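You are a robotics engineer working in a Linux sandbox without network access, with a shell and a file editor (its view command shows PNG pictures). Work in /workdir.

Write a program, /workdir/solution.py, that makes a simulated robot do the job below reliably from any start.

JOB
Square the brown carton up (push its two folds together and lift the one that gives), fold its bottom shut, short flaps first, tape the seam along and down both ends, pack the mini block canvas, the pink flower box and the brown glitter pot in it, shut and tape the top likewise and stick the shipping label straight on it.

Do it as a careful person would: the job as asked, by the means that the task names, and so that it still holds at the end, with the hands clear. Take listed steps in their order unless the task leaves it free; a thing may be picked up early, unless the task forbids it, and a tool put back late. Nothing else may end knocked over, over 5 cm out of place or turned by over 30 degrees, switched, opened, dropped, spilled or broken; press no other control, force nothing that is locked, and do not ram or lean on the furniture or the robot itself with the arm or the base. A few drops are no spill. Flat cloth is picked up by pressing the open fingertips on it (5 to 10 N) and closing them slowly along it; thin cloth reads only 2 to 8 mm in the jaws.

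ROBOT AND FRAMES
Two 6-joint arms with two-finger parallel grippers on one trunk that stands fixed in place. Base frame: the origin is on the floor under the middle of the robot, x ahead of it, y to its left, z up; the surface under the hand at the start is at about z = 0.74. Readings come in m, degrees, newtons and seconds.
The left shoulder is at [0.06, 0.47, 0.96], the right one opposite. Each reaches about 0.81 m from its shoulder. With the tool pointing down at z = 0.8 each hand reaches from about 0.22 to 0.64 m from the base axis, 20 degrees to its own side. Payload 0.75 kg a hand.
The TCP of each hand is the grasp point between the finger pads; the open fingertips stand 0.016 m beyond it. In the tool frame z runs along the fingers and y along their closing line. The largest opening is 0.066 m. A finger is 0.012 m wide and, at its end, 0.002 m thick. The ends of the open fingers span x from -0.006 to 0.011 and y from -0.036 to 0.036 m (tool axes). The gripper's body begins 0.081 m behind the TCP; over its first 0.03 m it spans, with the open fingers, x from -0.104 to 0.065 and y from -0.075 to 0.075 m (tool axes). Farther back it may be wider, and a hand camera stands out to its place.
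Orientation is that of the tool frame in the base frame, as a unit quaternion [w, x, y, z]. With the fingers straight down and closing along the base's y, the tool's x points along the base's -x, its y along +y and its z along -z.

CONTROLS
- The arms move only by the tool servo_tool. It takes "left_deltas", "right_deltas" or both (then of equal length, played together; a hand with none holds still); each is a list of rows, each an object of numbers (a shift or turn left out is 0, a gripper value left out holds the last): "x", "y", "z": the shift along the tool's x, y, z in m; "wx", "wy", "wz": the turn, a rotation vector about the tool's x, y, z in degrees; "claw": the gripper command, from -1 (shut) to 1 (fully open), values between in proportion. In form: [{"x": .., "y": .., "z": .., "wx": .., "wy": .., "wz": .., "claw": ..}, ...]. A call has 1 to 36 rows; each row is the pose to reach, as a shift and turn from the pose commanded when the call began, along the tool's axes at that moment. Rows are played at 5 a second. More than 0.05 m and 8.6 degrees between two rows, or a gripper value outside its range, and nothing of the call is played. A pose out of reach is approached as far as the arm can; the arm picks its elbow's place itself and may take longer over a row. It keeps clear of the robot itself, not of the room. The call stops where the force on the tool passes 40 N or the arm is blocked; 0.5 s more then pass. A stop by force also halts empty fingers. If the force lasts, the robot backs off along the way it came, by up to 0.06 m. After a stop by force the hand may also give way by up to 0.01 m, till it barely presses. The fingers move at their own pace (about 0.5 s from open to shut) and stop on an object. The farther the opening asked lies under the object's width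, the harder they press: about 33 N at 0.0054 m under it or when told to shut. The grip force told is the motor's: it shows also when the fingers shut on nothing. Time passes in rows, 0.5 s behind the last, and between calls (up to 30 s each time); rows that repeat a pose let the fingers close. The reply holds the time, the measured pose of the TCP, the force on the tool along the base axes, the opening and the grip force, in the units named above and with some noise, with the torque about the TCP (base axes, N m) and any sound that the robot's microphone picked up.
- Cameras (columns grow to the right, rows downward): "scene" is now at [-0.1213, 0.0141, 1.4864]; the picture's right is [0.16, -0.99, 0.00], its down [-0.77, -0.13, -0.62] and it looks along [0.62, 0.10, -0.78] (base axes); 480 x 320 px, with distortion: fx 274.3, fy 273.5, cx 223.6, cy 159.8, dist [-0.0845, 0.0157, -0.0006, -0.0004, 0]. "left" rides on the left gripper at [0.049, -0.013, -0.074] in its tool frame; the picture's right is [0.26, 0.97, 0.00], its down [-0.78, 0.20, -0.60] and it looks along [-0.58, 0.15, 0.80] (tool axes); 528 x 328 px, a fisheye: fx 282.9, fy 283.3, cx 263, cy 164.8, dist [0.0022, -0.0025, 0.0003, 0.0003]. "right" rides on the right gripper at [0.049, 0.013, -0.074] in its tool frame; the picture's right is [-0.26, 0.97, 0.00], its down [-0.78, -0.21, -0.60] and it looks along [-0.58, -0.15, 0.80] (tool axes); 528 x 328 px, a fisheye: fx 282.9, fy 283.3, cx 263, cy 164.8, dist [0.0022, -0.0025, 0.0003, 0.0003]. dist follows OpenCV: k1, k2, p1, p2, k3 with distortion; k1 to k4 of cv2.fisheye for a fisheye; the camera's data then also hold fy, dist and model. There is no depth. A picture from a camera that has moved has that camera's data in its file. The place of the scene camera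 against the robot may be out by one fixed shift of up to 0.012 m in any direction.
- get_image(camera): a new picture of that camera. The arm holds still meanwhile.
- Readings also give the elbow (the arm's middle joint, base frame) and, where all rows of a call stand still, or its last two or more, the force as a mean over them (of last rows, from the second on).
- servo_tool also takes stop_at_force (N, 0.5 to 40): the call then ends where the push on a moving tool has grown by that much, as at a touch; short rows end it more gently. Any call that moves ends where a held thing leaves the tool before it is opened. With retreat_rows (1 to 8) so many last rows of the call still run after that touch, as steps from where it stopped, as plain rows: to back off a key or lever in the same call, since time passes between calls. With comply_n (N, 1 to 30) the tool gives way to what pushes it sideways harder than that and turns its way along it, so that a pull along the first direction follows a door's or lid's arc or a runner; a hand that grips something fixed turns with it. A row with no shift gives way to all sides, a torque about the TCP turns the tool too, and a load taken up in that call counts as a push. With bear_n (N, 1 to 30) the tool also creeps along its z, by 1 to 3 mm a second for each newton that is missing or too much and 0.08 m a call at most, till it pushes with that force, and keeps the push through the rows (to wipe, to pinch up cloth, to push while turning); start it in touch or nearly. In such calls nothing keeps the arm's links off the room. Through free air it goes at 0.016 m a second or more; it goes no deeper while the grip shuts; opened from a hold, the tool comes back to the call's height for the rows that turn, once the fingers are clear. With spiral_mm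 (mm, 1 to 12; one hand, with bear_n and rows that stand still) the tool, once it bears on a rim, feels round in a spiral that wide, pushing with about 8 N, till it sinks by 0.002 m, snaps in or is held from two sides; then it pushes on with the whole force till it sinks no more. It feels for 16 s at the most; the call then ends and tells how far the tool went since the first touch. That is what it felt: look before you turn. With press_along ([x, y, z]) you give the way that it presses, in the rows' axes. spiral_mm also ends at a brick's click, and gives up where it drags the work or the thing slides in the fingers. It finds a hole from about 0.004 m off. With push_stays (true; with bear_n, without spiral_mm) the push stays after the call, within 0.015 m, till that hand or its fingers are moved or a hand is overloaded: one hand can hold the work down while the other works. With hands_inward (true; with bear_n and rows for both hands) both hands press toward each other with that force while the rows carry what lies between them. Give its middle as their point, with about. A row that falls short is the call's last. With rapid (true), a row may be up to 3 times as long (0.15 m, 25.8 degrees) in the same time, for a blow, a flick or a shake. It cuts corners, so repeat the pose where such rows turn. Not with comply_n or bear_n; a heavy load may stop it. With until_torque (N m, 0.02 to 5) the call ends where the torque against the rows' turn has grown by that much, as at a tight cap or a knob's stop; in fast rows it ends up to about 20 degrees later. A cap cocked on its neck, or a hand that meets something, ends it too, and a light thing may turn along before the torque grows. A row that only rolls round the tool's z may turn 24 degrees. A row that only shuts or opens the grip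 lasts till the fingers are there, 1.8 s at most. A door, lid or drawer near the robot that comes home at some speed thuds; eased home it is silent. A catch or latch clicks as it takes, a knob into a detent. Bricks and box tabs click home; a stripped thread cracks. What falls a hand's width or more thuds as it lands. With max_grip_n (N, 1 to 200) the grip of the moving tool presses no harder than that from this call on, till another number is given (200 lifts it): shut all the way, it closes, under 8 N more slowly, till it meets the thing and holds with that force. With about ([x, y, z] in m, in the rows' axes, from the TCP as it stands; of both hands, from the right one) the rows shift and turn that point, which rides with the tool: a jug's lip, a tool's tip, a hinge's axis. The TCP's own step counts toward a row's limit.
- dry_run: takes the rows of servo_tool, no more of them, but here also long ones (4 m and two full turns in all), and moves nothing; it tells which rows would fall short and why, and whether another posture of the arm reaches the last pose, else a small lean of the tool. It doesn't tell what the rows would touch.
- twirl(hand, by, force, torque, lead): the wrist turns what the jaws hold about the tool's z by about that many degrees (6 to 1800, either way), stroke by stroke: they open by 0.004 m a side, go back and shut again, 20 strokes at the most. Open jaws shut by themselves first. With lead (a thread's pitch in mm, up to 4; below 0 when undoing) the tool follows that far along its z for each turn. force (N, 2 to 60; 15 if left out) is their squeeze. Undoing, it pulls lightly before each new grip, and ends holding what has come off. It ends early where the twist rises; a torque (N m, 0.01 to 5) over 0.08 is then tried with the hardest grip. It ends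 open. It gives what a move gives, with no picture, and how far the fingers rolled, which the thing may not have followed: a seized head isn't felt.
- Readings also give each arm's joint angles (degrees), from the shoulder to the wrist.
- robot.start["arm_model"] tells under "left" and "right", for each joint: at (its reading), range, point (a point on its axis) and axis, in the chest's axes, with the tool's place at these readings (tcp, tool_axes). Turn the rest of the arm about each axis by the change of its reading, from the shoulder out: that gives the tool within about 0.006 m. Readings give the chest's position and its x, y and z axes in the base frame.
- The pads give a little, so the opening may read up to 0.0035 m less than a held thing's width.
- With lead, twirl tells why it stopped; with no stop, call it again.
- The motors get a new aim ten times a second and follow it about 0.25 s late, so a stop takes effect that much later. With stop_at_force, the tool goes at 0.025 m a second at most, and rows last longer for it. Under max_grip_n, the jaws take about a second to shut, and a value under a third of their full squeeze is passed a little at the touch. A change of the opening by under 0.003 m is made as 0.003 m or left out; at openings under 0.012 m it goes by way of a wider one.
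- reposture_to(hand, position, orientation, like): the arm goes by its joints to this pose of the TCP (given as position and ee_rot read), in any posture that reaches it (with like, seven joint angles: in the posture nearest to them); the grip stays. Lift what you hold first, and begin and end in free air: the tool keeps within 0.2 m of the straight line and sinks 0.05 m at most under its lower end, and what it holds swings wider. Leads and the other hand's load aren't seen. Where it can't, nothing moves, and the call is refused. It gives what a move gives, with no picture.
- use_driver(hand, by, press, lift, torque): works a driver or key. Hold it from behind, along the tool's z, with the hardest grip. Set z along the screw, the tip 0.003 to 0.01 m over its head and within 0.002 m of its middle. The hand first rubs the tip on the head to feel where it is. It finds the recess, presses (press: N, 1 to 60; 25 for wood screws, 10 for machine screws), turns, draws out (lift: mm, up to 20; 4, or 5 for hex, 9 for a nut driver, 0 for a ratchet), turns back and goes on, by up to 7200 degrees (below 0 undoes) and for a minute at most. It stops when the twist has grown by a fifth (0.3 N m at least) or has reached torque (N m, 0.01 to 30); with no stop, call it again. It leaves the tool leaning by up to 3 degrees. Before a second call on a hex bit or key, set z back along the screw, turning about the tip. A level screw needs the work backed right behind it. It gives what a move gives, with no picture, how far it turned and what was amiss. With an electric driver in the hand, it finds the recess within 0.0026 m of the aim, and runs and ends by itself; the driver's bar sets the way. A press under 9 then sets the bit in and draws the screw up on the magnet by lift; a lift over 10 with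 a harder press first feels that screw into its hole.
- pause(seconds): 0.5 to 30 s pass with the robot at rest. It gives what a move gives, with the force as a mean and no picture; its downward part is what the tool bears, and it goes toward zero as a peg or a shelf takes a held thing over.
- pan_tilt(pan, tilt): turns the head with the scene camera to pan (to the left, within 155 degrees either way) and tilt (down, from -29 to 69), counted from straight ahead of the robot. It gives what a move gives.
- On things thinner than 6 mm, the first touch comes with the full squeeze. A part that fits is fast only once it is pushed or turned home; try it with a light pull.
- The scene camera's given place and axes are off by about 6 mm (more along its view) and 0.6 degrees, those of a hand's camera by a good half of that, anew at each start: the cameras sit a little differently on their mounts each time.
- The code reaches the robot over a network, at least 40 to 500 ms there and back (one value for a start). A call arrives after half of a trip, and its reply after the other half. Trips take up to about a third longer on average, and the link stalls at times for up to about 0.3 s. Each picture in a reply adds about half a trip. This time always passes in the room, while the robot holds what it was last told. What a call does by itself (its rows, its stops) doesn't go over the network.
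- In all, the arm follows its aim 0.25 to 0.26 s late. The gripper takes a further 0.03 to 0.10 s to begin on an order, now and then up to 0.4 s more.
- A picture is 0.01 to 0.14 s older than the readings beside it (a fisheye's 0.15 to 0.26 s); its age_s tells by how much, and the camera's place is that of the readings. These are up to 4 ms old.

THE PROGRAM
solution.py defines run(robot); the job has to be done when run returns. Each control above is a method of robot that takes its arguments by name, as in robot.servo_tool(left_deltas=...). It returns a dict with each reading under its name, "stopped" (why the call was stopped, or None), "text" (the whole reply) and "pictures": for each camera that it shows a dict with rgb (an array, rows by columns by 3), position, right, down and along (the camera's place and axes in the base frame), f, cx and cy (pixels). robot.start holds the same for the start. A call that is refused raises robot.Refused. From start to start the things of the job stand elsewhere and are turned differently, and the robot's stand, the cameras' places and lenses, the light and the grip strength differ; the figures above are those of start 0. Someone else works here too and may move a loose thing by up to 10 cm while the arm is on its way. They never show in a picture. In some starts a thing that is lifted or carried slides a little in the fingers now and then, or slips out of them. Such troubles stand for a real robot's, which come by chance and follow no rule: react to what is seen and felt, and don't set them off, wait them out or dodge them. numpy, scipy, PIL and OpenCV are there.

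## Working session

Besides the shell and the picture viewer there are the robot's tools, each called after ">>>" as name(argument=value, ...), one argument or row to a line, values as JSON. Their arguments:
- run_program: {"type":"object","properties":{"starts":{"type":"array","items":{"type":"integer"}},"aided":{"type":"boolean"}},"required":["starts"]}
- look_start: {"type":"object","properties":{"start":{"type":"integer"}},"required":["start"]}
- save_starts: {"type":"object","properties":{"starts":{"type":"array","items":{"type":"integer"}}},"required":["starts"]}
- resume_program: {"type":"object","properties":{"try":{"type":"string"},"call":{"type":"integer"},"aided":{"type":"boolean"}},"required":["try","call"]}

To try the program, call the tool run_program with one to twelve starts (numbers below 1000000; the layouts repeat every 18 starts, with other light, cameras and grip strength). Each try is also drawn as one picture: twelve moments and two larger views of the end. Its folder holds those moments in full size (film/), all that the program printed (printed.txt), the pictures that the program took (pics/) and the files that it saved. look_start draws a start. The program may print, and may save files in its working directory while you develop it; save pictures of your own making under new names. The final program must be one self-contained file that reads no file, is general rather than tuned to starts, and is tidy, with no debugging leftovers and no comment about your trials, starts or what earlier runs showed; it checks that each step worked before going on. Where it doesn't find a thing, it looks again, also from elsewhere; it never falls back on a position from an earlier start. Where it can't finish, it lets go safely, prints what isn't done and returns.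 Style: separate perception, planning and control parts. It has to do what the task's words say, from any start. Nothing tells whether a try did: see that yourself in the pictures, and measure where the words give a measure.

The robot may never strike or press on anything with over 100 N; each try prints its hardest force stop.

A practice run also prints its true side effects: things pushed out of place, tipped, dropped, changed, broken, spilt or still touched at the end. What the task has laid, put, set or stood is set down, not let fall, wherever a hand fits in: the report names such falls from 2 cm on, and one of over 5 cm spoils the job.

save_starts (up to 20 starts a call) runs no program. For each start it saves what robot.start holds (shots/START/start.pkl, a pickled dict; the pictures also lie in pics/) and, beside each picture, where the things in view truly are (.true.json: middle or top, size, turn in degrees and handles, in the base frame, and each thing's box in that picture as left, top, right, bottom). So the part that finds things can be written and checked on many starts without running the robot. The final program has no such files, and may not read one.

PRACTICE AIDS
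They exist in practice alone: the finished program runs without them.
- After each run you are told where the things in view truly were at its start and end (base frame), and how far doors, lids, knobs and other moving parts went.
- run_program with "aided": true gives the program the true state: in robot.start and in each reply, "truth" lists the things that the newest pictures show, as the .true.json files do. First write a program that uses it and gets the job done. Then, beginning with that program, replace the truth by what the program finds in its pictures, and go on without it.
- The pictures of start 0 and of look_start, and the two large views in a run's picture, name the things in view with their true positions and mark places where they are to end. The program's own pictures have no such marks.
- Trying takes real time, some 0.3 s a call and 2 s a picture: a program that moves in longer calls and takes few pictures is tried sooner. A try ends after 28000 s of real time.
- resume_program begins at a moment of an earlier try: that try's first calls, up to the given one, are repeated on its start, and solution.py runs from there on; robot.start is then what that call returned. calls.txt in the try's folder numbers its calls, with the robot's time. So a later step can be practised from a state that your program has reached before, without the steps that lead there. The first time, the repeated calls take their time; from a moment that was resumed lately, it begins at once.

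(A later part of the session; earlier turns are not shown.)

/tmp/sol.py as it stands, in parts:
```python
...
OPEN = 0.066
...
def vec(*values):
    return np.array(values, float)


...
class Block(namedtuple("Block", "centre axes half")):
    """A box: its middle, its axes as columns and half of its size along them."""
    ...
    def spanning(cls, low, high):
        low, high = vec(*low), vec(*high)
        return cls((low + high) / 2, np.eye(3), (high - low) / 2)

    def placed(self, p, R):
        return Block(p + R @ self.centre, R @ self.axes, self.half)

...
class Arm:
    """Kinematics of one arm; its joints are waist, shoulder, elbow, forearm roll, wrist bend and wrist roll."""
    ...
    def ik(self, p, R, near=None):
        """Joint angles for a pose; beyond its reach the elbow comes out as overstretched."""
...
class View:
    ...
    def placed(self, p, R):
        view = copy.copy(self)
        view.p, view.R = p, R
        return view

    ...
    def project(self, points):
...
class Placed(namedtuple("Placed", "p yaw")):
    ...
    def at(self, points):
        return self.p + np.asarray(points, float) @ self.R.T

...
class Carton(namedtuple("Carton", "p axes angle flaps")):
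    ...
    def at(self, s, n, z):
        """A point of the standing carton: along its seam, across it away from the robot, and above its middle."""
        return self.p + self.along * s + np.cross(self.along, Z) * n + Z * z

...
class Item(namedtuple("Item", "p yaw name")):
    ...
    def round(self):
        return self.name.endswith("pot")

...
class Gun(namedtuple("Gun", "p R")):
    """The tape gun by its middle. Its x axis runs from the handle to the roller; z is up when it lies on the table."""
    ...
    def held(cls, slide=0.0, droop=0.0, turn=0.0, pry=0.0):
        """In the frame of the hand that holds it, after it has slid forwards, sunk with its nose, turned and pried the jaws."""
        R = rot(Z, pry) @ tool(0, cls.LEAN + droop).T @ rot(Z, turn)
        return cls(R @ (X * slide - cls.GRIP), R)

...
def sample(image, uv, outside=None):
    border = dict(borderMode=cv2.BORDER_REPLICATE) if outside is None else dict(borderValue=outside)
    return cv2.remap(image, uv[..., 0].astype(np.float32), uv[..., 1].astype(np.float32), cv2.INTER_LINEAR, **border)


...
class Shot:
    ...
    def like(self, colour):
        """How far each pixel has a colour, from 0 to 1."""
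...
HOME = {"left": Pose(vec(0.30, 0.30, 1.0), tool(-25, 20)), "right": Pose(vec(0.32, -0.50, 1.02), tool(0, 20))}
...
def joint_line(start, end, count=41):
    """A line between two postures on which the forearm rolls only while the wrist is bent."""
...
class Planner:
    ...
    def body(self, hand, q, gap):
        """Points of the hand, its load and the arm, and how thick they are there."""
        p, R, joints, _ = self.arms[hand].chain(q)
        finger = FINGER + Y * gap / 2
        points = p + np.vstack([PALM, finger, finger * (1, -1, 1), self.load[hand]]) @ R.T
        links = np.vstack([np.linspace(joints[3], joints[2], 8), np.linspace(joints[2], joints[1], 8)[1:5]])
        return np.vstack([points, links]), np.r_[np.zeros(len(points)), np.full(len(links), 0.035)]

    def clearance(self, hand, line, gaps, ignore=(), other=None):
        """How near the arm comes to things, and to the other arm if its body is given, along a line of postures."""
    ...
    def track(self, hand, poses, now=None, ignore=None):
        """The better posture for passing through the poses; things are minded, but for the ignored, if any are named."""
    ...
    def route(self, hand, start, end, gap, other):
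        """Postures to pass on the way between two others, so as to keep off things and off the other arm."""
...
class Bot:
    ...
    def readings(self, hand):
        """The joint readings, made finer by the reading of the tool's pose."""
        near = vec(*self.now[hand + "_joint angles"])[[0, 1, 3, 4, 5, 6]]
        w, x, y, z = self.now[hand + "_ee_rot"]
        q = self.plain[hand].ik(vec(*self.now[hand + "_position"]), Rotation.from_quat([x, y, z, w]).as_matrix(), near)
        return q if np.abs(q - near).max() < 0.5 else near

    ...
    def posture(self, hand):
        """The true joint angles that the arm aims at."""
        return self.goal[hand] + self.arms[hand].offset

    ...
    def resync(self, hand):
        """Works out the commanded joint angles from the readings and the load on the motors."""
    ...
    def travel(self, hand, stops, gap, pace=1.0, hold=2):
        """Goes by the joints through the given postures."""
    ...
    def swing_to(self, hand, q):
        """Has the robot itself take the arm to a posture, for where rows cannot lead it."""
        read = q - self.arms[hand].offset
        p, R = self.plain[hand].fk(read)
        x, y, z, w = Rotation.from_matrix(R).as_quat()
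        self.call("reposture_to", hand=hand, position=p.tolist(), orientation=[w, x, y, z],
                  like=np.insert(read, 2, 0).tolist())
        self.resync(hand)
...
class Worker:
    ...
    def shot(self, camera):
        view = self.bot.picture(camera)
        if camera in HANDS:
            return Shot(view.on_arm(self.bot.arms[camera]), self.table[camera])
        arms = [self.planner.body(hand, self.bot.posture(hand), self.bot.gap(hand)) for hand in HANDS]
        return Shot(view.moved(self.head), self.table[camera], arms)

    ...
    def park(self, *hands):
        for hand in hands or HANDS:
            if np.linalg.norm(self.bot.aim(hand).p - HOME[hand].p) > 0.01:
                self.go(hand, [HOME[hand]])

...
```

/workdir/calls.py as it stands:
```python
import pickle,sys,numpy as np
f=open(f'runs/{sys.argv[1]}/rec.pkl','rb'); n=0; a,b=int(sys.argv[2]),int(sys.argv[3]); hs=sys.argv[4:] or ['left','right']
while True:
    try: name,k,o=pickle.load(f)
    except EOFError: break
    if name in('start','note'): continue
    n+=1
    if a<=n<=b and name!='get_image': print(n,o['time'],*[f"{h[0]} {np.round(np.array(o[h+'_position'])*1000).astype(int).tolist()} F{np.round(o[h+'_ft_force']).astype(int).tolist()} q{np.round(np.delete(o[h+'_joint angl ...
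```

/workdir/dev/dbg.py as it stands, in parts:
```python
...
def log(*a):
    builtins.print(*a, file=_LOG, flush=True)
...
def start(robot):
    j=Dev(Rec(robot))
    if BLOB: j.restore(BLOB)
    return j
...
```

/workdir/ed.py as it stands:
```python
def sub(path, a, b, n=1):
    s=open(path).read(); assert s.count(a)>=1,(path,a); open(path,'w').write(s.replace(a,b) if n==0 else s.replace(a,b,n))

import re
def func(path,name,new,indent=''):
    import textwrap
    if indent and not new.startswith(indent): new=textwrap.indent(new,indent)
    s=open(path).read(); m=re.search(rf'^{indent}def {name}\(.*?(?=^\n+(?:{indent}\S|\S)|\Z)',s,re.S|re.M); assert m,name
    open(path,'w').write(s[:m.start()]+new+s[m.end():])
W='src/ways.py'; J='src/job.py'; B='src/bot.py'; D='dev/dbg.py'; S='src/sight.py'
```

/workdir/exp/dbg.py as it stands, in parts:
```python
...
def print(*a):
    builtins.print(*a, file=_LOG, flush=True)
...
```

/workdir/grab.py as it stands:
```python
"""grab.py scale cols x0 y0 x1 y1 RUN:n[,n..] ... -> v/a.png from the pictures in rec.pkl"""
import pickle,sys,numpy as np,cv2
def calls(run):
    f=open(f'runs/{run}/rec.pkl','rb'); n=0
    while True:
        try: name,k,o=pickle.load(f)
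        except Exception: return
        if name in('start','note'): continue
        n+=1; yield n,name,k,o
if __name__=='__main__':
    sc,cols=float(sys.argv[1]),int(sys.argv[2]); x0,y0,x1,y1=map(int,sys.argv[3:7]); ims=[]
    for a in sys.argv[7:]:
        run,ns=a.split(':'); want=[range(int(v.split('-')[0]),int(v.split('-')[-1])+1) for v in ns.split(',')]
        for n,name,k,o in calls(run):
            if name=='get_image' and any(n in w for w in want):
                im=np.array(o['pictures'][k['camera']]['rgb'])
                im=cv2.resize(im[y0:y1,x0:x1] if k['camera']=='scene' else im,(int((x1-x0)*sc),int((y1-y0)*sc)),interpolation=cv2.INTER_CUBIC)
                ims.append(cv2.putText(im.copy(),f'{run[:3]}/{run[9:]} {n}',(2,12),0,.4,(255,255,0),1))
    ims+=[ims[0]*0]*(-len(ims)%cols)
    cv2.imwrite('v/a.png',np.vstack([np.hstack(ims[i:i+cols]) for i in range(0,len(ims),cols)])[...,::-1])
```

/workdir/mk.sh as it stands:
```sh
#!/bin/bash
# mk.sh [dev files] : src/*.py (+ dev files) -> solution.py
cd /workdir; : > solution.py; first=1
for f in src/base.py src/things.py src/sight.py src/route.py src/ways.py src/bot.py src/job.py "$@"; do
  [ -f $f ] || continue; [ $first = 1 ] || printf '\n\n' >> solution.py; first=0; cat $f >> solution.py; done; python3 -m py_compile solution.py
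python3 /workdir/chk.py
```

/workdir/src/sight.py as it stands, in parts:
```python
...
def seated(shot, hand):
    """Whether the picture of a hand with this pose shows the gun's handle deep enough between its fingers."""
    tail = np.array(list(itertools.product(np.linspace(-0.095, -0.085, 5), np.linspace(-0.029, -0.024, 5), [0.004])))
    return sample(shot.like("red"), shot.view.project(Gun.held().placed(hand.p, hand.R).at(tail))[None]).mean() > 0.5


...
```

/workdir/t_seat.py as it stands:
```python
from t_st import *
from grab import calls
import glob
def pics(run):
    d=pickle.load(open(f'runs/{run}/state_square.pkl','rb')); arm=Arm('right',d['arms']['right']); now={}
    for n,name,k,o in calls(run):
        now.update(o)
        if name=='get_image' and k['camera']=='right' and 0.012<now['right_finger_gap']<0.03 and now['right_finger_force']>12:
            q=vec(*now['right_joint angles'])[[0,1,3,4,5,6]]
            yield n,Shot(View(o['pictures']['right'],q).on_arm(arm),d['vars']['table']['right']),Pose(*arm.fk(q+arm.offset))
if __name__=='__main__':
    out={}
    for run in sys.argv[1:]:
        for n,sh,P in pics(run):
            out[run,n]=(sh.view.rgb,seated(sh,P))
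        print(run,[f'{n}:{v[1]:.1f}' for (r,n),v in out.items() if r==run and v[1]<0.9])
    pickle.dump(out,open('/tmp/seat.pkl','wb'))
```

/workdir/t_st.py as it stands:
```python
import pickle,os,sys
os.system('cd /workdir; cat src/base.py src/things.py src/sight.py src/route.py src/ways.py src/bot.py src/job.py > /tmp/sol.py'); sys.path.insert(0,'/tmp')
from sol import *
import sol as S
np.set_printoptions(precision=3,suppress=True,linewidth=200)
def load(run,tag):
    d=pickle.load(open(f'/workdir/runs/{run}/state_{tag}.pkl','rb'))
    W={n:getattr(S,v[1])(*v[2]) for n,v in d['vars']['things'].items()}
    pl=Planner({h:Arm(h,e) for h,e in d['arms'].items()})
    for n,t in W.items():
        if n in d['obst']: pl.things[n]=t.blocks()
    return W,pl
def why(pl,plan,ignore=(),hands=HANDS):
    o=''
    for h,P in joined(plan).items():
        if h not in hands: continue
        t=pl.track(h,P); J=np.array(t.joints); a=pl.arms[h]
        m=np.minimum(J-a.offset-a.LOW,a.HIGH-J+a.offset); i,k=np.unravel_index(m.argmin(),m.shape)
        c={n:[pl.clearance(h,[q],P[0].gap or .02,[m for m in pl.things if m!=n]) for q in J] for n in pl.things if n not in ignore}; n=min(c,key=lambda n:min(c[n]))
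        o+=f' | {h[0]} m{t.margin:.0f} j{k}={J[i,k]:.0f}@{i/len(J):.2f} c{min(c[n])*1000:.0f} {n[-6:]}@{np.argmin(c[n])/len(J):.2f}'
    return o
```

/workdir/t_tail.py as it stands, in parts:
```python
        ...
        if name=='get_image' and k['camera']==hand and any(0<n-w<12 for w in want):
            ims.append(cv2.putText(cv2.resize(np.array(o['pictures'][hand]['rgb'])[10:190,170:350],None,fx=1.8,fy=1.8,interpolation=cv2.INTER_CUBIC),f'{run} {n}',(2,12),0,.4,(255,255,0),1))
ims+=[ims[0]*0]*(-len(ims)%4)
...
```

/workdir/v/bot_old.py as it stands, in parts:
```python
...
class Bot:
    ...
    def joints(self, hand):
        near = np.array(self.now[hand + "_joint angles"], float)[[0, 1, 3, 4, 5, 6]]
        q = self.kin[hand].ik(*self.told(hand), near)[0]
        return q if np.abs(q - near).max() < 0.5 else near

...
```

```bash
cd /workdir && cat > t_seat2.py <<'E'
from t_seat import *
want={'110_start17':[218,232],'111_start12':[303],'113_start26':[295,841],'115_start32':[253],'123_start144':[222,240,322],'123_start177':None,'123_start113':None,'113_start18':None}
ims=[]
for run,ns in want.items():
    for n,sh,P in pics(run):
        if ns is None or n in ns:
            tail = np.array(list(itertools.product(np.linspace(-0.095, -0.085, 5), np.linspace(-0.029, -0.024, 5), [0.004])))
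            uv=sh.view.project(Gun.held().placed(P.p,P.R).at(tail)); im=sh.view.rgb.copy()
            print(run,n,sample(sh.rgb,uv[None]).mean((0,1)).round(),sample(sh.like('red'),uv[None]).mean().round(2))
            for u in uv: cv2.circle(im,tuple(u.round().astype(int).tolist()),2,(0,255,0),-1)
            ims.append(cv2.putText(cv2.resize(im,(330,205)),f'{run} {n}',(2,12),0,.4,(255,255,0),1))
            if ns is None: break
ims+=[ims[0]*0]*(-len(ims)%3)
cv2.imwrite('v/a.png',np.vstack([np.hstack(ims[i:i+3]) for i in range(0,len(ims),3)])[...,::-1])
E
python3 t_seat2.py
```

```text
110_start17 218 [137. 133. 132.] 0.1
110_start17 232 [172. 173. 173.] 0.0
111_start12 303 [80. 78. 77.] 0.03
113_start26 295 [84. 82. 81.] 0.08
113_start26 841 [88. 88. 87.] 0.0
115_start32 253 [53. 31. 30.] 0.39
123_start144 222 [45. 26. 23.] 0.4
123_start144 240 [48. 26. 23.] 0.49
123_start144 322 [34. 18. 16.] 0.52
123_start177 222 [28.  6.  5.] 0.95
123_start113 241 [56. 29. 27.] 0.73
113_start18 219 [37. 18. 16.] 0.64
```

View /workdir/v/a.png

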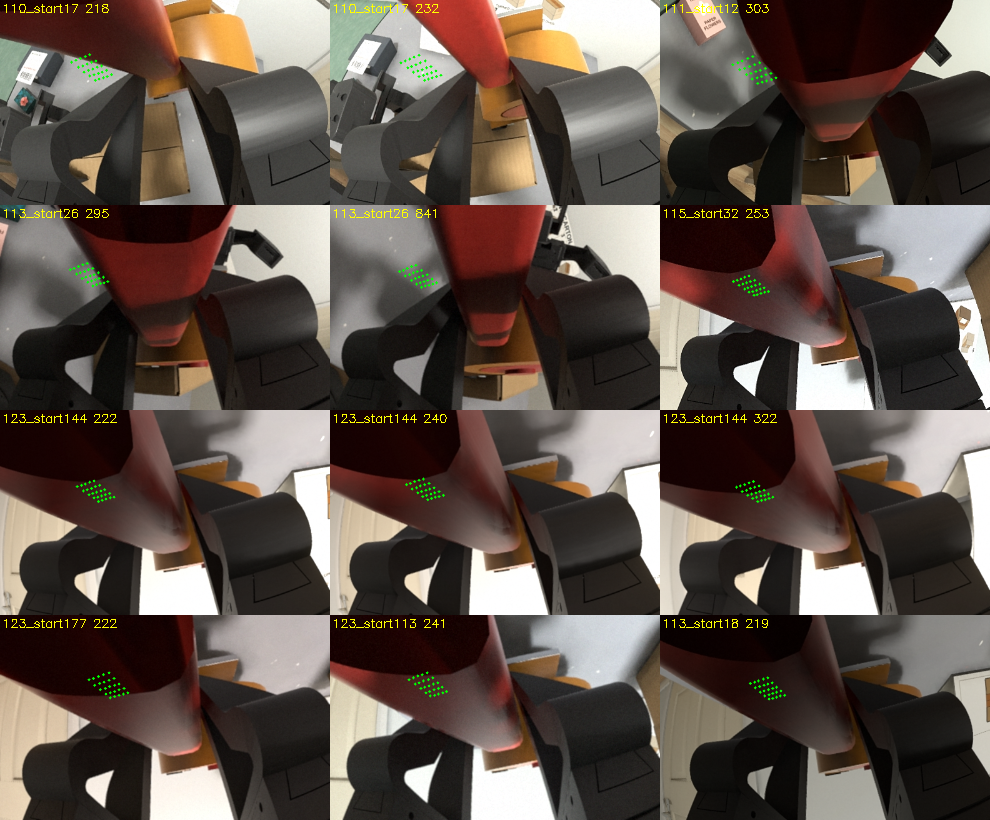

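```bash
cd /workdir && python3 - <<'E'
from ed import *
sub(S,'''    return sample(shot.like("red"), shot.view.project(Gun.held().placed(hand.p, hand.R).at(tail))[None]).mean() > 0.5
''','''    uv = shot.view.project(Gun.held().placed(hand.p, hand.R).at(tail))
    return np.median(sample(shot.redness - 0.5 * shot.warmth, uv[None])) > 0.08
''')
E
cat > t_seat3.py <<'E'
from t_seat import *
for run in sys.argv[1:]:
    o=[]
    for n,sh,P in pics(run):
        tail = np.array(list(itertools.product(np.linspace(-0.095, -0.085, 5), np.linspace(-0.029, -0.024, 5), [0.004])))
        uv=sh.view.project(Gun.held().placed(P.p,P.R).at(tail))
        o.append((float(np.median(sample(sh.redness - 0.5 * sh.warmth, uv[None]))),n))
    print(run,' '.join(f'{n}:{v:.2f}' for v,n in sorted(o)[:5]))
E
python3 t_seat3.py $(cd runs; ls -d 110_start17 111* 112* 113* 115* 123* | grep -v "115_start24\|115_start33\|115_start45")
```

```text
110_start17 232:-0.00 218:-0.00 289:0.55 281:0.62 267:0.64
111_start12 303:-0.01 477:-0.01 390:-0.01 264:0.51 351:0.55
111_start17 235:-0.00 323:-0.00 215:0.39 218:0.45 303:0.46
111_start22 320:-0.00 407:-0.00 850:0.12 281:0.25 368:0.25
111_start27 248:-0.01 318:-0.00 388:-0.00 209:0.20 298:0.28
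111_start29 554:0.53 283:0.53 244:0.61 560:0.67 593:0.72
111_start8 365:0.00 695:0.29 656:0.56 326:0.58 662:0.72
112_start19 596:0.49 557:0.51 271:0.51 232:0.61 563:0.71
112_start23 263:0.03 224:0.52 551:0.54 557:0.56 243:0.60
112_start26 282:-0.00 378:0.00 339:0.20 645:0.21 243:0.21
112_start27 246:-0.01 546:0.00 756:0.19 583:0.31 793:0.32
112_start30 232:0.24 544:0.28 238:0.46 254:0.46 251:0.47
112_start35 230:0.49 191:0.54 197:0.61 210:0.71 213:0.84
113_start18 219:0.23 548:0.25 571:0.41 576:0.44 242:0.48
113_start19 618:0.38 292:0.52 578:0.54 252:0.59 280:0.66
113_start20 526:0.22 549:0.33 235:0.42 546:0.42 240:0.44
113_start21 215:0.55 255:0.57 582:0.58 542:0.59 548:0.67
113_start26 841:-0.00 930:-0.00 398:-0.00 829:-0.00 501:0.00
113_start35 559:0.44 519:0.51 233:0.55 193:0.55 525:0.60
115_start25 275:0.50 572:0.52 236:0.54 578:0.56 242:0.56
115_start28 545:0.57 210:0.60 551:0.68 249:0.69 216:0.73
115_start31 256:0.49 217:0.54 570:0.55 576:0.65 223:0.70
115_start32 578:0.19 253:0.19 596:0.22 271:0.22 293:0.39
115_start34 555:0.55 246:0.57 615:0.58 621:0.60 252:0.60
115_start44 565:0.49 274:0.50 235:0.53 627:0.54 633:0.56
123_start109 573:0.21 245:0.22 579:0.35 251:0.35 284:0.51
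123_start113 569:0.24 241:0.26 591:0.38 260:0.43 263:0.47
123_start144 294:0.16 276:0.18 258:0.18 222:0.19 240:0.19
123_start177 261:0.48 222:0.52 535:0.59 529:0.59 548:0.62
123_start24 601:0.51 195:0.52 503:0.54 234:0.64 640:0.67
123_start45 248:0.51 565:0.56 571:0.56 209:0.59 215:0.63
```

```bash
cd /workdir && grep -n "class Arm" -A75 src/base.py; grep -n "def taking_gun" -B3 -A32 src/ways.py
```

```text
133:class Arm:
134-    """Kinematics of one arm; its joints are waist, shoulder, elbow, forearm roll, wrist bend and wrist roll."""
135-    UPPER, FORE, HAND = vec(0.05955, 0, 0.3), 0.3, 0.1998
136-    LOW = vec(-175, -104, 2, -175, -105, -175)
137-    HIGH = vec(175, 70, 178, 175, 126, 175)
138-    TOOL = np.array([[0, 0, 1.0], [0, 1, 0], [-1, 0, 0]])
139-
140-    def __init__(self, hand, error=np.zeros(15)):
141-        """error: true joint angles less their readings, the shoulder's shift, and the camera's shift and turn."""
142-        self.hand, self.side = hand, SIDE[hand]
143-        self.shoulder = vec(0.06, 0.47 * self.side, 0.96) + error[6:9]
144-        self.offset, self.mount = error[:6], error[9:]
145-
146-    def chain(self, q):
147-        """The tool's place and axes, and a point and an axis for each joint."""
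148-        s = self.side
149-        R0 = rot(Z, -s * q[0])
150-        R1 = R0 @ rot(Y, q[1])
151-        elbow = self.shoulder + R1 @ self.UPPER
152-        R2 = R1 @ rot(Y, q[2] - 90)
153-        wrist = elbow + R2[:, 0] * self.FORE
154-        R3 = R2 @ rot(X, -s * q[3])
155-        R4 = R3 @ rot(Y, q[4])
156-        R5 = R4 @ rot(X, -s * q[5])
157-        axes = [-s * Z, R0[:, 1], R0[:, 1], -s * R2[:, 0], R3[:, 1], -s * R4[:, 0]]
158-        points = [self.shoulder, self.shoulder, elbow, wrist, wrist, wrist]
159-        return wrist + R5[:, 0] * self.HAND, R5 @ self.TOOL, np.array(points), np.array(axes)
160-
161-    def fk(self, q):
162-        return self.chain(q)[:2]
163-
164-    def ik(self, p, R, near=None):
165-        """Joint angles for a pose; beyond its reach the elbow comes out as overstretched."""
166-        s = self.side
167-        w = p - R[:, 2] * self.HAND - self.shoulder
168-        r, d, a = math.hypot(w[0], w[1]), np.linalg.norm(w), np.linalg.norm(self.UPPER)
169-        crank = math.degrees(math.atan2(self.UPPER[0], self.UPPER[2]))
170-        c1 = (a * a + d * d - self.FORE ** 2) / (2 * a * d)
171-        c2 = (d * d - a * a - self.FORE ** 2) / (2 * a * self.FORE)
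172-        q0 = -s * bearing(w)
173-        q1 = math.degrees(math.atan2(r, w[2]) - math.acos(min(c1, 1))) - crank
174-        q2 = math.degrees(math.acos(np.clip(c2, -1, 1))) + crank - 200 * max(0.0, c2 - 1)
175-        M = (rot(Z, -s * q0) @ rot(Y, q1 + q2 - 90)).T @ R @ self.TOOL.T
176-        bend = math.degrees(math.acos(np.clip(M[0, 0], -1, 1)))
177-        q3, q5 = -s * bearing((-M[2, 0], M[1, 0])), -s * bearing((M[0, 2], M[0, 1]))
178-        q = vec(q0, q1, q2, wrap(q3), bend, wrap(q5))
179-        options = [q, self.flipped(q)]
180-        if near is None:
181-            return min(options, key=lambda o: abs(o[3]))
182-        for o in options:
183-            o[[3, 5]] = near[[3, 5]] + wrap(o[[3, 5]] - near[[3, 5]])
184-        return min(options, key=lambda o: np.abs(o - near).sum())
185-
186-    @staticmethod
187-    def flipped(q):
188-        """The other posture of the wrist for the same pose."""
189-        return vec(*q[:3], wrap(q[3] + 180), -q[4], wrap(q[5] + 180))
190-
191-    def margin(self, q):
192-        """By how many degrees true joint angles stay inside their ranges and short of a stretched elbow."""
193-        read = q - self.offset
194-        return min((read - self.LOW).min(), (self.HIGH - read).min(), q[2] - 20)
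195-
196-    def weight(self, q):
197-        """The torque of the arm's own weight on each joint."""
198-        p, _, points, axes = self.chain(q)
199-        links = [(0.8, points[1] + points[2], 2), (0.7, points[2] + points[3], 4), (0.9, points[3] + p, 5)]
200-        return sum((np.cross(ends / 2 - points, -9.81 * mass * Z) * axes).sum(1) * (np.arange(6) < n)
201-                   for mass, ends, n in links)
202-
203-
204-class View:
205-    """One picture with its lens and place; from a hand camera also with the arm's joint readings."""
206-
207-    def __init__(self, picture, joints=None):
208-        self.rgb = np.asarray(picture["rgb"])
288-    return Pose(gun.p - R @ held.p, R)
289-
290-
291:def taking_gun(gun):
292-    grasp = holding_gun(Gun.held(), gun)._replace(gap=0.053)
293-    return [leg(right=before(grasp, 0.12)._replace(gap=OPEN)), leg(right=shifted(grasp, Z * 0.045), hold=1),
294-            leg(right=grasp, step=0.012, hold=2)]
295-
296-
297-def rolling(carton, held, s, z, tilt, along=0.0, up=0.0, n=0.0, twist=0.0):
298-    """The gun's roller at s along the seam, n across it and z above the lid, its handle raised by tilt, pushing along and up.
299-
300-    A twist about the vertical keeps the gun's side plate off the carton's edge.
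301-    """
302-    level = np.column_stack([-carton.along, Z, np.cross(Z, carton.along)])
303-    R = rot(Z, twist) @ level @ rot(Z, -tilt)
304-    pose = holding_gun(held, Gun(carton.at(s, n, LID + z) - R @ Gun.ROLLER, R))
305-    return pose._replace(push=carton.along * along + Z * up)
306-
307-
308-ROLLED = END + 0.012  # where the roller is when it touches an end wall
309-MOST_PRY = 18
310-TAPE_WAY = {  # arguments for rolling
311-    "hover": [(-0.15, 0.06, 70), (-0.085, 0.035, 70)],
312-    "come": [(-0.16, 0.03, 74, 0, 0, 0, -3), (-0.15, -0.053, 77, 0, 0, -0.003, -6)],
313-    "touch": [(-ROLLED, -0.053, 77, force, 0, -0.003, -6) for force in (0, 6)],
314-    "insist": [(-ROLLED, -0.053, 78, 7, 0, -0.003, twist) for twist in (-7, -10)],
315-    "climb": [(-ROLLED, z, 77, 6, 1.5, -0.003, twist) for z, twist in ((-0.05, -6), (-0.042, -6), (-0.03, -4), (-0.018, -2))],
316-    "mount": [(-ROLLED, -0.005, 74, 5, 3, -0.003), (-ROLLED, 0.022, 72, 0, 3), (-0.108, 0.022, 68, 1, 0, 0.003),
317-              (-0.106, 0.012, 68, 1, -7, 0.004), (-0.062, 0.012, 68, 2, -7, 0.004)],
318-    "cross": [(0.02, 0.012, 60, 2, -7), (0.085, 0.012, 50, 2, -6)],
319-    "round": [(0.108, 0.012, 45, 2, -5), (0.112, 0.013, 45, 2, -1), (0.138, 0.01, 40, 1)],
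320-    "cut": [(ROLLED, z, tilt, -7, 0, 0.005) for z, tilt in ((-0.052, 36), (-0.05, 44), (-0.048, 50), (-0.044, 56))],
321-    "leave": [(0.155, -0.04, 45, 0, 0, -0.006), (0.17, 0.04, 70, 0, 0, -0.006), (0.05, 0.1, 70), (-0.12, 0.06, 65)]}
322-
323-
```

```bash
cd /workdir && python3 - <<'E'
from grab import calls
for n,name,k,o in calls('123_start144'):
    if n in (392,429):
        print(n,o['stopped'],o['right_joint angles']); print(o['text'][-420:])
E
python3 calls.py 123_start144 380 386 right; python3 calls.py 123_start144 428 432 right; grep -l "STOP short" runs/1[012]*/log.txt | xargs grep -c "STOP short"
```

```text
392 None [-13.6, -30.8, 0.0, 128.6, 171.6, -5.4, -175.8]
128.6, 171.6, -5.4, -175.8]
right_elbow: [-0.04, -0.4459, 1.2481]
right hand out of reach, approached as far as the arm can: row 10 (row 10: the arm can't take that pose from this posture; short by 0.007 m and 2.0 degrees)
right joints allow a turn about the tool's z of: [190.0, -180.0]
chest position: [0.0001, 0.0001, 0.96]
chest axes: [[1.0, 0.0, 0.0], [0.0, 1.0, 0.0], [0.0, 0.0, 1.0]]
head pan, tilt: [-10.1, 48.1]
429 None [-6.4, -3.3, 0.0, 145.8, 73.3, -0.1, -76.2]
-0.1, -76.2]
right_elbow: [0.1019, -0.475, 1.2631]
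right hand out of reach, approached as far as the arm can: row 15 (row 15: the arm can't take that pose from this posture; short by 0.031 m and 6.0 degrees)
right joints allow a turn about the tool's z of: [350.0, -340.0]
chest position: [-0.0002, 0.0002, 0.96]
chest axes: [[1.0, 0.0, 0.0003], [0.0, 1.0, -0.0001], [-0.0003, 0.0001, 1.0]]
head pan, tilt: [-10.1, 48.1]
380 661.6 r [429 -277 1160] F[7 9 0] q[44 -15 104 135 -54 23] g22 
381 665.2 r [542 -467 934] F[1 2 0] q[7 8 121 98 -16 -57] g22 
382 667.4 r [486 -531 816] F[0 1 -2] q[-8 18 128 85 1 -92] g22 
383 669.8 r [484 -530 810] F[-4 0 1] q[-8 18 128 100 0 -107] g22 
385 670.8 r [483 -530 809] F[8 0 -7] q[-8 18 128 99 1 -107] g22 
386 673.2 r [480 -527 774] F[1 2 0] q[-9 24 128 159 6 -166] g22 
429 761.9 r [404 -509 867] F[1 0 0] q[-6 -3 146 73 0 -76] g66 
430 763.1 r [404 -508 866] F[1 0 -1] q[-6 -3 146 73 0 -76] g66 
431 764.3 r [392 -506 841] F[1 -3 2] q[-2 0 147 75 -6 -72] g66 
runs/100_start0/log.txt:5
runs/102_start0/log.txt:1
runs/104_start3/log.txt:1
runs/105_start0/log.txt:2
runs/105_start2/log.txt:1
runs/105_start3/log.txt:1
runs/106_start6/log.txt:1
runs/106_start8/log.txt:1
runs/107_start5/log.txt:1
runs/108_start11/log.txt:1
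runs/108_start12/log.txt:1
runs/109_start8/log.txt:2
runs/110_start13/log.txt:2
runs/110_start17/log.txt:1
runs/110_start8/log.txt:6
runs/111_start17/log.txt:1
runs/111_start29/log.txt:1
runs/111_start8/log.txt:3
runs/112_start19/log.txt:1
runs/112_start27/log.txt:1
runs/113_start26/log.txt:1
runs/115_start25/log.txt:1
runs/115_start44/log.txt:1
runs/123_start144/log.txt:15
```

```bash
cd /workdir && ls runs/123_start144; grep -n -i "refus\|reposture" runs/1[012]*/calls.txt | cut -c1-200 | head; cat > t_rt2.py <<'E'
from t_st import *
W,pl=load('123_start144','tape')
a=pl.arms['right']; q=vec(-0.4,-30.9,129.8,173.2,-59.8,-176.4)+a.offset
end=pl.track('right',[HOME['right']],q).joints[0]; print(a.offset,end)
other=pl.body('left',pl.arms['left'].ik(*HOME['left'][:2]),OPEN)
r=pl.route('right',q,end,OPEN,other); print(np.array(r).round())
print(joint_line(q,r[0])[::4].round())
print(pl.clearance('right',[vec(-13.6,-30.8,128.6,171.6,-5.4,-175.8),end],OPEN))
E
python3 t_rt2.py
```

```text
calls.txt
film
film.png
log.txt
pics
printed.txt
rec.pkl
solution.py
state_end.pkl
state_fold_long_flaps.pkl
state_fold_long_flaps2.pkl
state_fold_short_flaps.pkl
state_fold_short_flaps2.pkl
state_look_round.pkl
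state_open.pkl
state_pack_box.pkl
state_pack_canvas.pkl
state_pack_pot.pkl
state_square.pkl
state_stick_label.pkl
state_take_label.pkl
state_tape.pkl
state_tape2.pkl
state_turn_up_bottom.pkl
state_turn_up_top.pkl
runs/102_start0/calls.txt:117:117 213.3 s reposture_to
runs/103_start0/calls.txt:117:117 213.3 s reposture_to
runs/104_start0/calls.txt:334:334 659.5 s reposture_to
runs/104_start0/calls.txt:336:336 662.4 s reposture_to
runs/104_start0/calls.txt:338:338 665.3 s reposture_to
runs/104_start0/calls.txt:340:340 668.1 s reposture_to
runs/104_start0/calls.txt:342:342 670.9 s reposture_to
runs/105_start2/calls.txt:552:552 1059.5 s reposture_to
runs/106_start8/calls.txt:28:28 62.0 s reposture_to
runs/109_start8/calls.txt:843:843 1749.8 s reposture_to
[ 0.759  0.271 -0.907 -1.48   2.233  4.552] [ -9.652 -31.093 128.129   3.681  63.272 -10.737]
[[-10. -31. 128.   4.  63. -11.]]
[[   0.  -31.  129.  172.  -58. -172.]
 [  -1.  -31.  129.  149.  -45. -150.]
 [  -2.  -31.  129.  126.  -33. -127.]
 [  -3.  -31.  129.  105.  -21. -107.]
 [  -4.  -31.  129.   96.   -9.  -99.]
 [  -5.  -31.  129.   96.    3. -100.]
 [  -6.  -31.  128.   91.   15.  -95.]
 [  -7.  -31.  128.   72.   27.  -77.]
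 [  -8.  -31.  128.   49.   39.  -55.]
 [  -9.  -31.  128.   27.   51.  -33.]
 [ -10.  -31.  128.    4.   63.  -11.]]
0.13819487903669433
```

```bash
cd /workdir && cat > dev/x.py <<'E'
def run(robot):
    j=start(robot); b=j.bot
    j.planner.things["unseen"] = [Block.spanning((0.62, -1, 0), (1, 1, 1.0)), Block.spanning((0, -1, 0), (1, 1, 0.84))]
    j.park()
    def q(tag): log(tag,b.robot.n,np.round(b.readings('right')),np.round(b.goal['right']),[l[:200] for l in b.now['text'].splitlines() if 'reach' in l])
    def wind():
        b.travel('right',[vec(-5,-31,129,90,60,-90),vec(-5,-31,129,90,-60,-90),vec(0,-31,129,173,-60,-176)],OPEN); q('wound')
    wind()
    end=b.arms['right'].ik(*HOME['right'][:2])
    line=joint_line(b.posture('right'),end)
    why=b.travel('right',[end],OPEN); q(f'direct {why}')
    if why:
        b.resync('right')
        try: b.swing_to('right',end); q('swung')
        except Trouble as e: log(e)
    b.travel('right',[end],OPEN); q('again')
    if abs(b.readings('right')[3])<30: wind()
    else: b.travel('right',[vec(0,-31,129,173,-60,-176)],OPEN); q('back')
    for s in line[2::2]:
        why=b.travel('right',[s],OPEN,hold=0); q(f'step {why}')
        if why: break
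E
./mk.sh dev/dbg.py dev/x.py
```

```text
(no output)
```

>>> run_program(
  starts=[144],
  aided=true,
)

```text
start 144: the program ran to its end; ended at 51 s after 28 calls; force stops 0; side effects: none; picture: runs/124_start144/film.png
truly, at the start (base frame, m): brown carton middle [0.422, -0.118, 0.742], turned -86.0 degrees; mini block canvas middle [0.333, 0.07, 0.757], turned -72.0 degrees; brown carton inside top [0.373, -0.122, 0.823], turned -86.0 degrees; pink flower box middle [0.364, 0.203, 0.757], turned -141.0 degrees; brown glitter pot middle [0.497, 0.037, 0.76], turned -91.0 degrees; shipping label middle [0.49, 0.184, 0.815], turned -94.0 degrees; brown carton left bottom flap middle [0.328, -0.095, 0.748], turned to 0.0 degrees (shut 90.0, open 0.0); brown carton front bottom flap middle [0.326, -0.125, 0.742], turned to 0.0 degrees (shut 90.0, open 0.0); brown carton left wall middle [0.42, -0.088, 0.748], turned to 2.0 degrees (shut 90.0, open 0.0); brown carton back bottom flap middle [0.339, -0.285, 0.751], turned to 0.0 degrees (shut 90.0, open 0.0); brown carton back wall middle [0.435, -0.277, 0.751], turned to 178.0 degrees (shut 90.0, open 0.0); brown carton left top flap middle [0.512, -0.081, 0.748], turned to 0.0 degrees (shut 90.0, open 0.0); brown carton front top flap middle [0.519, -0.111, 0.742], turned to 0.0 degrees (shut 90.0, open 0.0); label feeder middle [0.516, 0.183, 0.777], turned -94.0 degrees; brown carton back top flap middle [0.531, -0.27, 0.751], turned to 0.0 degrees (shut 90.0, open 0.0); carton leaflet middle [0.728, -0.131, 0.873], turned -94.0 degrees
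truly, at the end (base frame, m): brown carton middle [0.422, -0.118, 0.742], turned -86.0 degrees; mini block canvas middle [0.333, 0.07, 0.757], turned -72.0 degrees; brown carton inside top [0.373, -0.122, 0.823], turned -86.0 degrees; pink flower box middle [0.364, 0.203, 0.757], turned -141.0 degrees; brown glitter pot middle [0.497, 0.037, 0.76], turned -91.0 degrees; shipping label middle [0.49, 0.184, 0.815], turned -94.0 degrees; label feeder middle [0.516, 0.183, 0.777], turned -94.0 degrees; brown carton right bottom flap middle [0.345, -0.315, 0.745], turned to -0.0 degrees (shut 90.0, open 0.0); brown carton back bottom flap middle [0.339, -0.285, 0.751], turned to 0.0 degrees (shut 90.0, open 0.0); red tape gun middle [0.531, -0.47, 0.769], turned -4.0 degrees; brown carton right wall middle [0.437, -0.308, 0.745], turned to 2.0 degrees (shut 90.0, open 0.0); brown carton back wall middle [0.435, -0.277, 0.751], turned to 178.0 degrees (shut 90.0, open 0.0); brown carton back top flap middle [0.531, -0.27, 0.751], turned to 0.0 degrees (shut 90.0, open 0.0)
truly, parts that move: brown carton left bottom flap turns from 90 (shut) to 0 (open) degrees: 0 at the start, 0 to 0 on the way, 0 at the end; brown carton front bottom flap turns from 90 (shut) to 0 (open) degrees: 0 at the start, 0 to 0 on the way, 0 at the end; brown carton left wall turns from 90 (shut) to 0 (open) degrees: 2 at the start, 2 to 2 on the way, 2 at the end; brown carton back bottom flap turns from 90 (shut) to 0 (open) degrees: 0 at the start, 0 to 0 on the way, 0 at the end; brown carton back wall turns from 90 (shut) to 0 (open) degrees: 178 at the start, 178 to 178 on the way, 178 at the end; brown carton left top flap turns from 90 (shut) to 0 (open) degrees: 0 at the start, 0 to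 0 on the way, 0 at the end; brown carton front top flap turns from 90 (shut) to 0 (open) degrees: 0 at the start, 0 to 0 on the way, 0 at the end; brown carton back top flap turns from 90 (shut) to 0 (open) degrees: 0 at the start, 0 to 0 on the way, 0 at the end
```

```bash
cd /workdir && sed 's/  */ /g; s/\. / /g' runs/124_start144/log.txt | cut -c1-260 | head -14
```

```text
wound 4 [ 0 -31 129 173 -60 -176.] [ 0 -31 129 173 -60 -176.] []
direct None 5 [ -9 -31 129 3 63 -9.] [ -9 -31 129 3 63 -10.] []
again 6 [ -9 -31 129 3 63 -10.] [ -9 -31 129 3 63 -10.] []
wound 8 [ 1 -31 129 173 -61 -175.] [ 0 -31 129 173 -60 -176.] []
step None 9 [ -1 -31 129 162 -54 -166.] [ -0 -31 129 162 -54 -165.] []
step None 10 [ -1 -31 129 150 -48 -153.] [ -1 -31 129 150 -48 -153.] []
step None 11 [ -2 -31 129 139 -41 -143.] [ -1 -31 129 139 -42 -142.] []
step None 12 [ -2 -31 129 127 -36 -131.] [ -2 -31 129 127 -35 -131.] []
step None 13 [ -2 -31 129 116 -29 -120.] [ -2 -31 129 116 -29 -120.] []
step None 14 [ -3 -31 129 106 -24 -110.] [ -3 -31 129 105 -23 -109.] []
step None 15 [ -3 -31 129 97 -17 -101.] [ -3 -31 129 98 -17 -102.] []
step None 16 [ -3 -31 129 94 -11 -99.] [ -4 -31 129 94 -11 -98.] []
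step None 17 [ -4 -31 129 92 -5 -96.] [ -4 -31 129 93 -5 -98.] []
step None 18 [ -5 -31 129 89 2 -94.] [ -4 -31 129 93 1 -98.] []
```

```bash
cd /workdir && sed -n 388,394p runs/123_start144/calls.txt | cut -c1-200; python3 - <<'E'
import pickle
d=pickle.load(open('/workdir/runs/123_start144/state_tape.pkl','rb'))
e=d['arms']['right'].round(5).tolist()
open('/workdir/dev/x.py','w').write('''
def run(robot):
    j=start(robot); b=j.bot
    j.planner.things["unseen"] = [Block.spanning((0.62, -1, 0), (1, 1, 1.0)), Block.spanning((0, -1, 0), (1, 1, 0.8))]
    b.arms['right']=Arm('right',np.array(%r)); off=b.arms['right'].offset
    j.park()
    def q(tag): log(tag,b.robot.n,np.round(b.readings('right')),np.round(b.goal['right']),[l[50:200] for l in b.now['text'].splitlines() if 'reach' in l])
    _c=b.call
    def call(name,**k):
        try: _c(name,**k)
        except Trouble as e: log(e); raise
        q(name+str(len(k.get('right_deltas',[]))))
    b.call=call
    for last in (-175,-177):
        b.travel('right',[vec(-5,-31,129,90,60,-90),vec(-5,-31,129,90,-60,-90),vec(0,-31,129,167,-60,-170),vec(-7,11,128,167,-6,last)+off],OPEN); q('wound')
        try: j.park('right')
        except Trouble as e: log(e); break
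'''%e)
E
./mk.sh dev/dbg.py dev/x.py
```

```text
388 676.3 s servo_tool
389 681.1 s servo_tool
390 683.5 s servo_tool
391 684.3 s reposture_to
392 687.0 s servo_tool
393 688.9 s reposture_to
394 691.7 s servo_tool
```

>>> run_program(
  starts=[144],
  aided=true,
)

```text
start 144: the program ran to its end; ended at 39 s after 8 calls; force stops 0; side effects: none; picture: runs/125_start144/film.png
truly, at the start (base frame, m): brown carton middle [0.422, -0.118, 0.742], turned -86.0 degrees; mini block canvas middle [0.333, 0.07, 0.757], turned -72.0 degrees; brown carton inside top [0.373, -0.122, 0.823], turned -86.0 degrees; pink flower box middle [0.364, 0.203, 0.757], turned -141.0 degrees; brown glitter pot middle [0.497, 0.037, 0.76], turned -91.0 degrees; shipping label middle [0.49, 0.184, 0.815], turned -94.0 degrees; brown carton left bottom flap middle [0.328, -0.095, 0.748], turned to 0.0 degrees (shut 90.0, open 0.0); brown carton front bottom flap middle [0.326, -0.125, 0.742], turned to 0.0 degrees (shut 90.0, open 0.0); brown carton left wall middle [0.42, -0.088, 0.748], turned to 2.0 degrees (shut 90.0, open 0.0); brown carton back bottom flap middle [0.339, -0.285, 0.751], turned to 0.0 degrees (shut 90.0, open 0.0); brown carton back wall middle [0.435, -0.277, 0.751], turned to 178.0 degrees (shut 90.0, open 0.0); brown carton left top flap middle [0.512, -0.081, 0.748], turned to 0.0 degrees (shut 90.0, open 0.0); brown carton front top flap middle [0.519, -0.111, 0.742], turned to 0.0 degrees (shut 90.0, open 0.0); label feeder middle [0.516, 0.183, 0.777], turned -94.0 degrees; brown carton back top flap middle [0.531, -0.27, 0.751], turned to 0.0 degrees (shut 90.0, open 0.0); carton leaflet middle [0.728, -0.131, 0.873],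 turned -94.0 degrees
truly, at the end (base frame, m): brown carton middle [0.422, -0.118, 0.742], turned -86.0 degrees; mini block canvas middle [0.333, 0.07, 0.757], turned -72.0 degrees; brown carton inside top [0.373, -0.122, 0.823], turned -86.0 degrees; pink flower box middle [0.364, 0.203, 0.757], turned -141.0 degrees; brown glitter pot middle [0.497, 0.037, 0.76], turned -91.0 degrees; shipping label middle [0.49, 0.184, 0.815], turned -94.0 degrees; label feeder middle [0.516, 0.183, 0.777], turned -94.0 degrees; brown carton right bottom flap middle [0.345, -0.315, 0.745], turned to -0.0 degrees (shut 90.0, open 0.0); red tape gun middle [0.531, -0.47, 0.769], turned -4.0 degrees; brown carton back bottom flap middle [0.339, -0.285, 0.751], turned to 0.0 degrees (shut 90.0, open 0.0); brown carton right wall middle [0.437, -0.308, 0.745], turned to 2.0 degrees (shut 90.0, open 0.0); brown carton back wall middle [0.435, -0.277, 0.751], turned to 178.0 degrees (shut 90.0, open 0.0); brown carton back top flap middle [0.531, -0.27, 0.751], turned to 0.0 degrees (shut 90.0, open 0.0)
truly, parts that move: brown carton left bottom flap turns from 90 (shut) to 0 (open) degrees: 0 at the start, 0 to 0 on the way, 0 at the end; brown carton front bottom flap turns from 90 (shut) to 0 (open) degrees: 0 at the start, 0 to 0 on the way, 0 at the end; brown carton left wall turns from 90 (shut) to 0 (open) degrees: 2 at the start, 2 to 2 on the way, 2 at the end; brown carton back bottom flap turns from 90 (shut) to 0 (open) degrees: 0 at the start, 0 to 0 on the way, 0 at the end; brown carton back wall turns from 90 (shut) to 0 (open) degrees: 178 at the start, 178 to 178 on the way, 178 at the end; brown carton left top flap turns from 90 (shut) to 0 (open) degrees: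 0 at the start, 0 to 0 on the way, 0 at the end; brown carton front top flap turns from 90 (shut) to 0 (open) degrees: 0 at the start, 0 to 0 on the way, 0 at the end; brown carton back top flap turns from 90 (shut) to 0 (open) degrees: 0 at the start, 0 to 0 on the way, 0 at the end
```

```bash
cd /workdir && sed 's/  */ /g; s/\. / /g' runs/125_start144/log.txt | cut -c1-260 | head -24
```

```text
servo_tool30 3 [ -5 -32 130 105 -62 -109.] [-10 -31 129 5 61 -15.] []
servo_tool19 4 [ -7 11 128 166 -6 -174.] [ -5 -31 130 106 -62 -109.] []
wound 4 [ -7 11 128 166 -6 -174.] [ -7 11 128 167 -6 -175.] []
servo_tool26 5 [-11 -31 129 5 61 -15.] [ -7 11 128 167 -6 -175.] []
servo_tool30 6 [ -4 -31 130 105 -63 -109.] [-10 -31 129 5 61 -15.] []
servo_tool19 7 [ -7 11 128 164 -6 -174.] [ -5 -31 130 106 -62 -109.] []
wound 7 [ -7 11 128 164 -6 -174.] [ -7 11 128 167 -6 -177.] []
servo_tool26 8 [-10 -32 129 5 61 -15.] [ -7 11 128 167 -6 -177.] []
```

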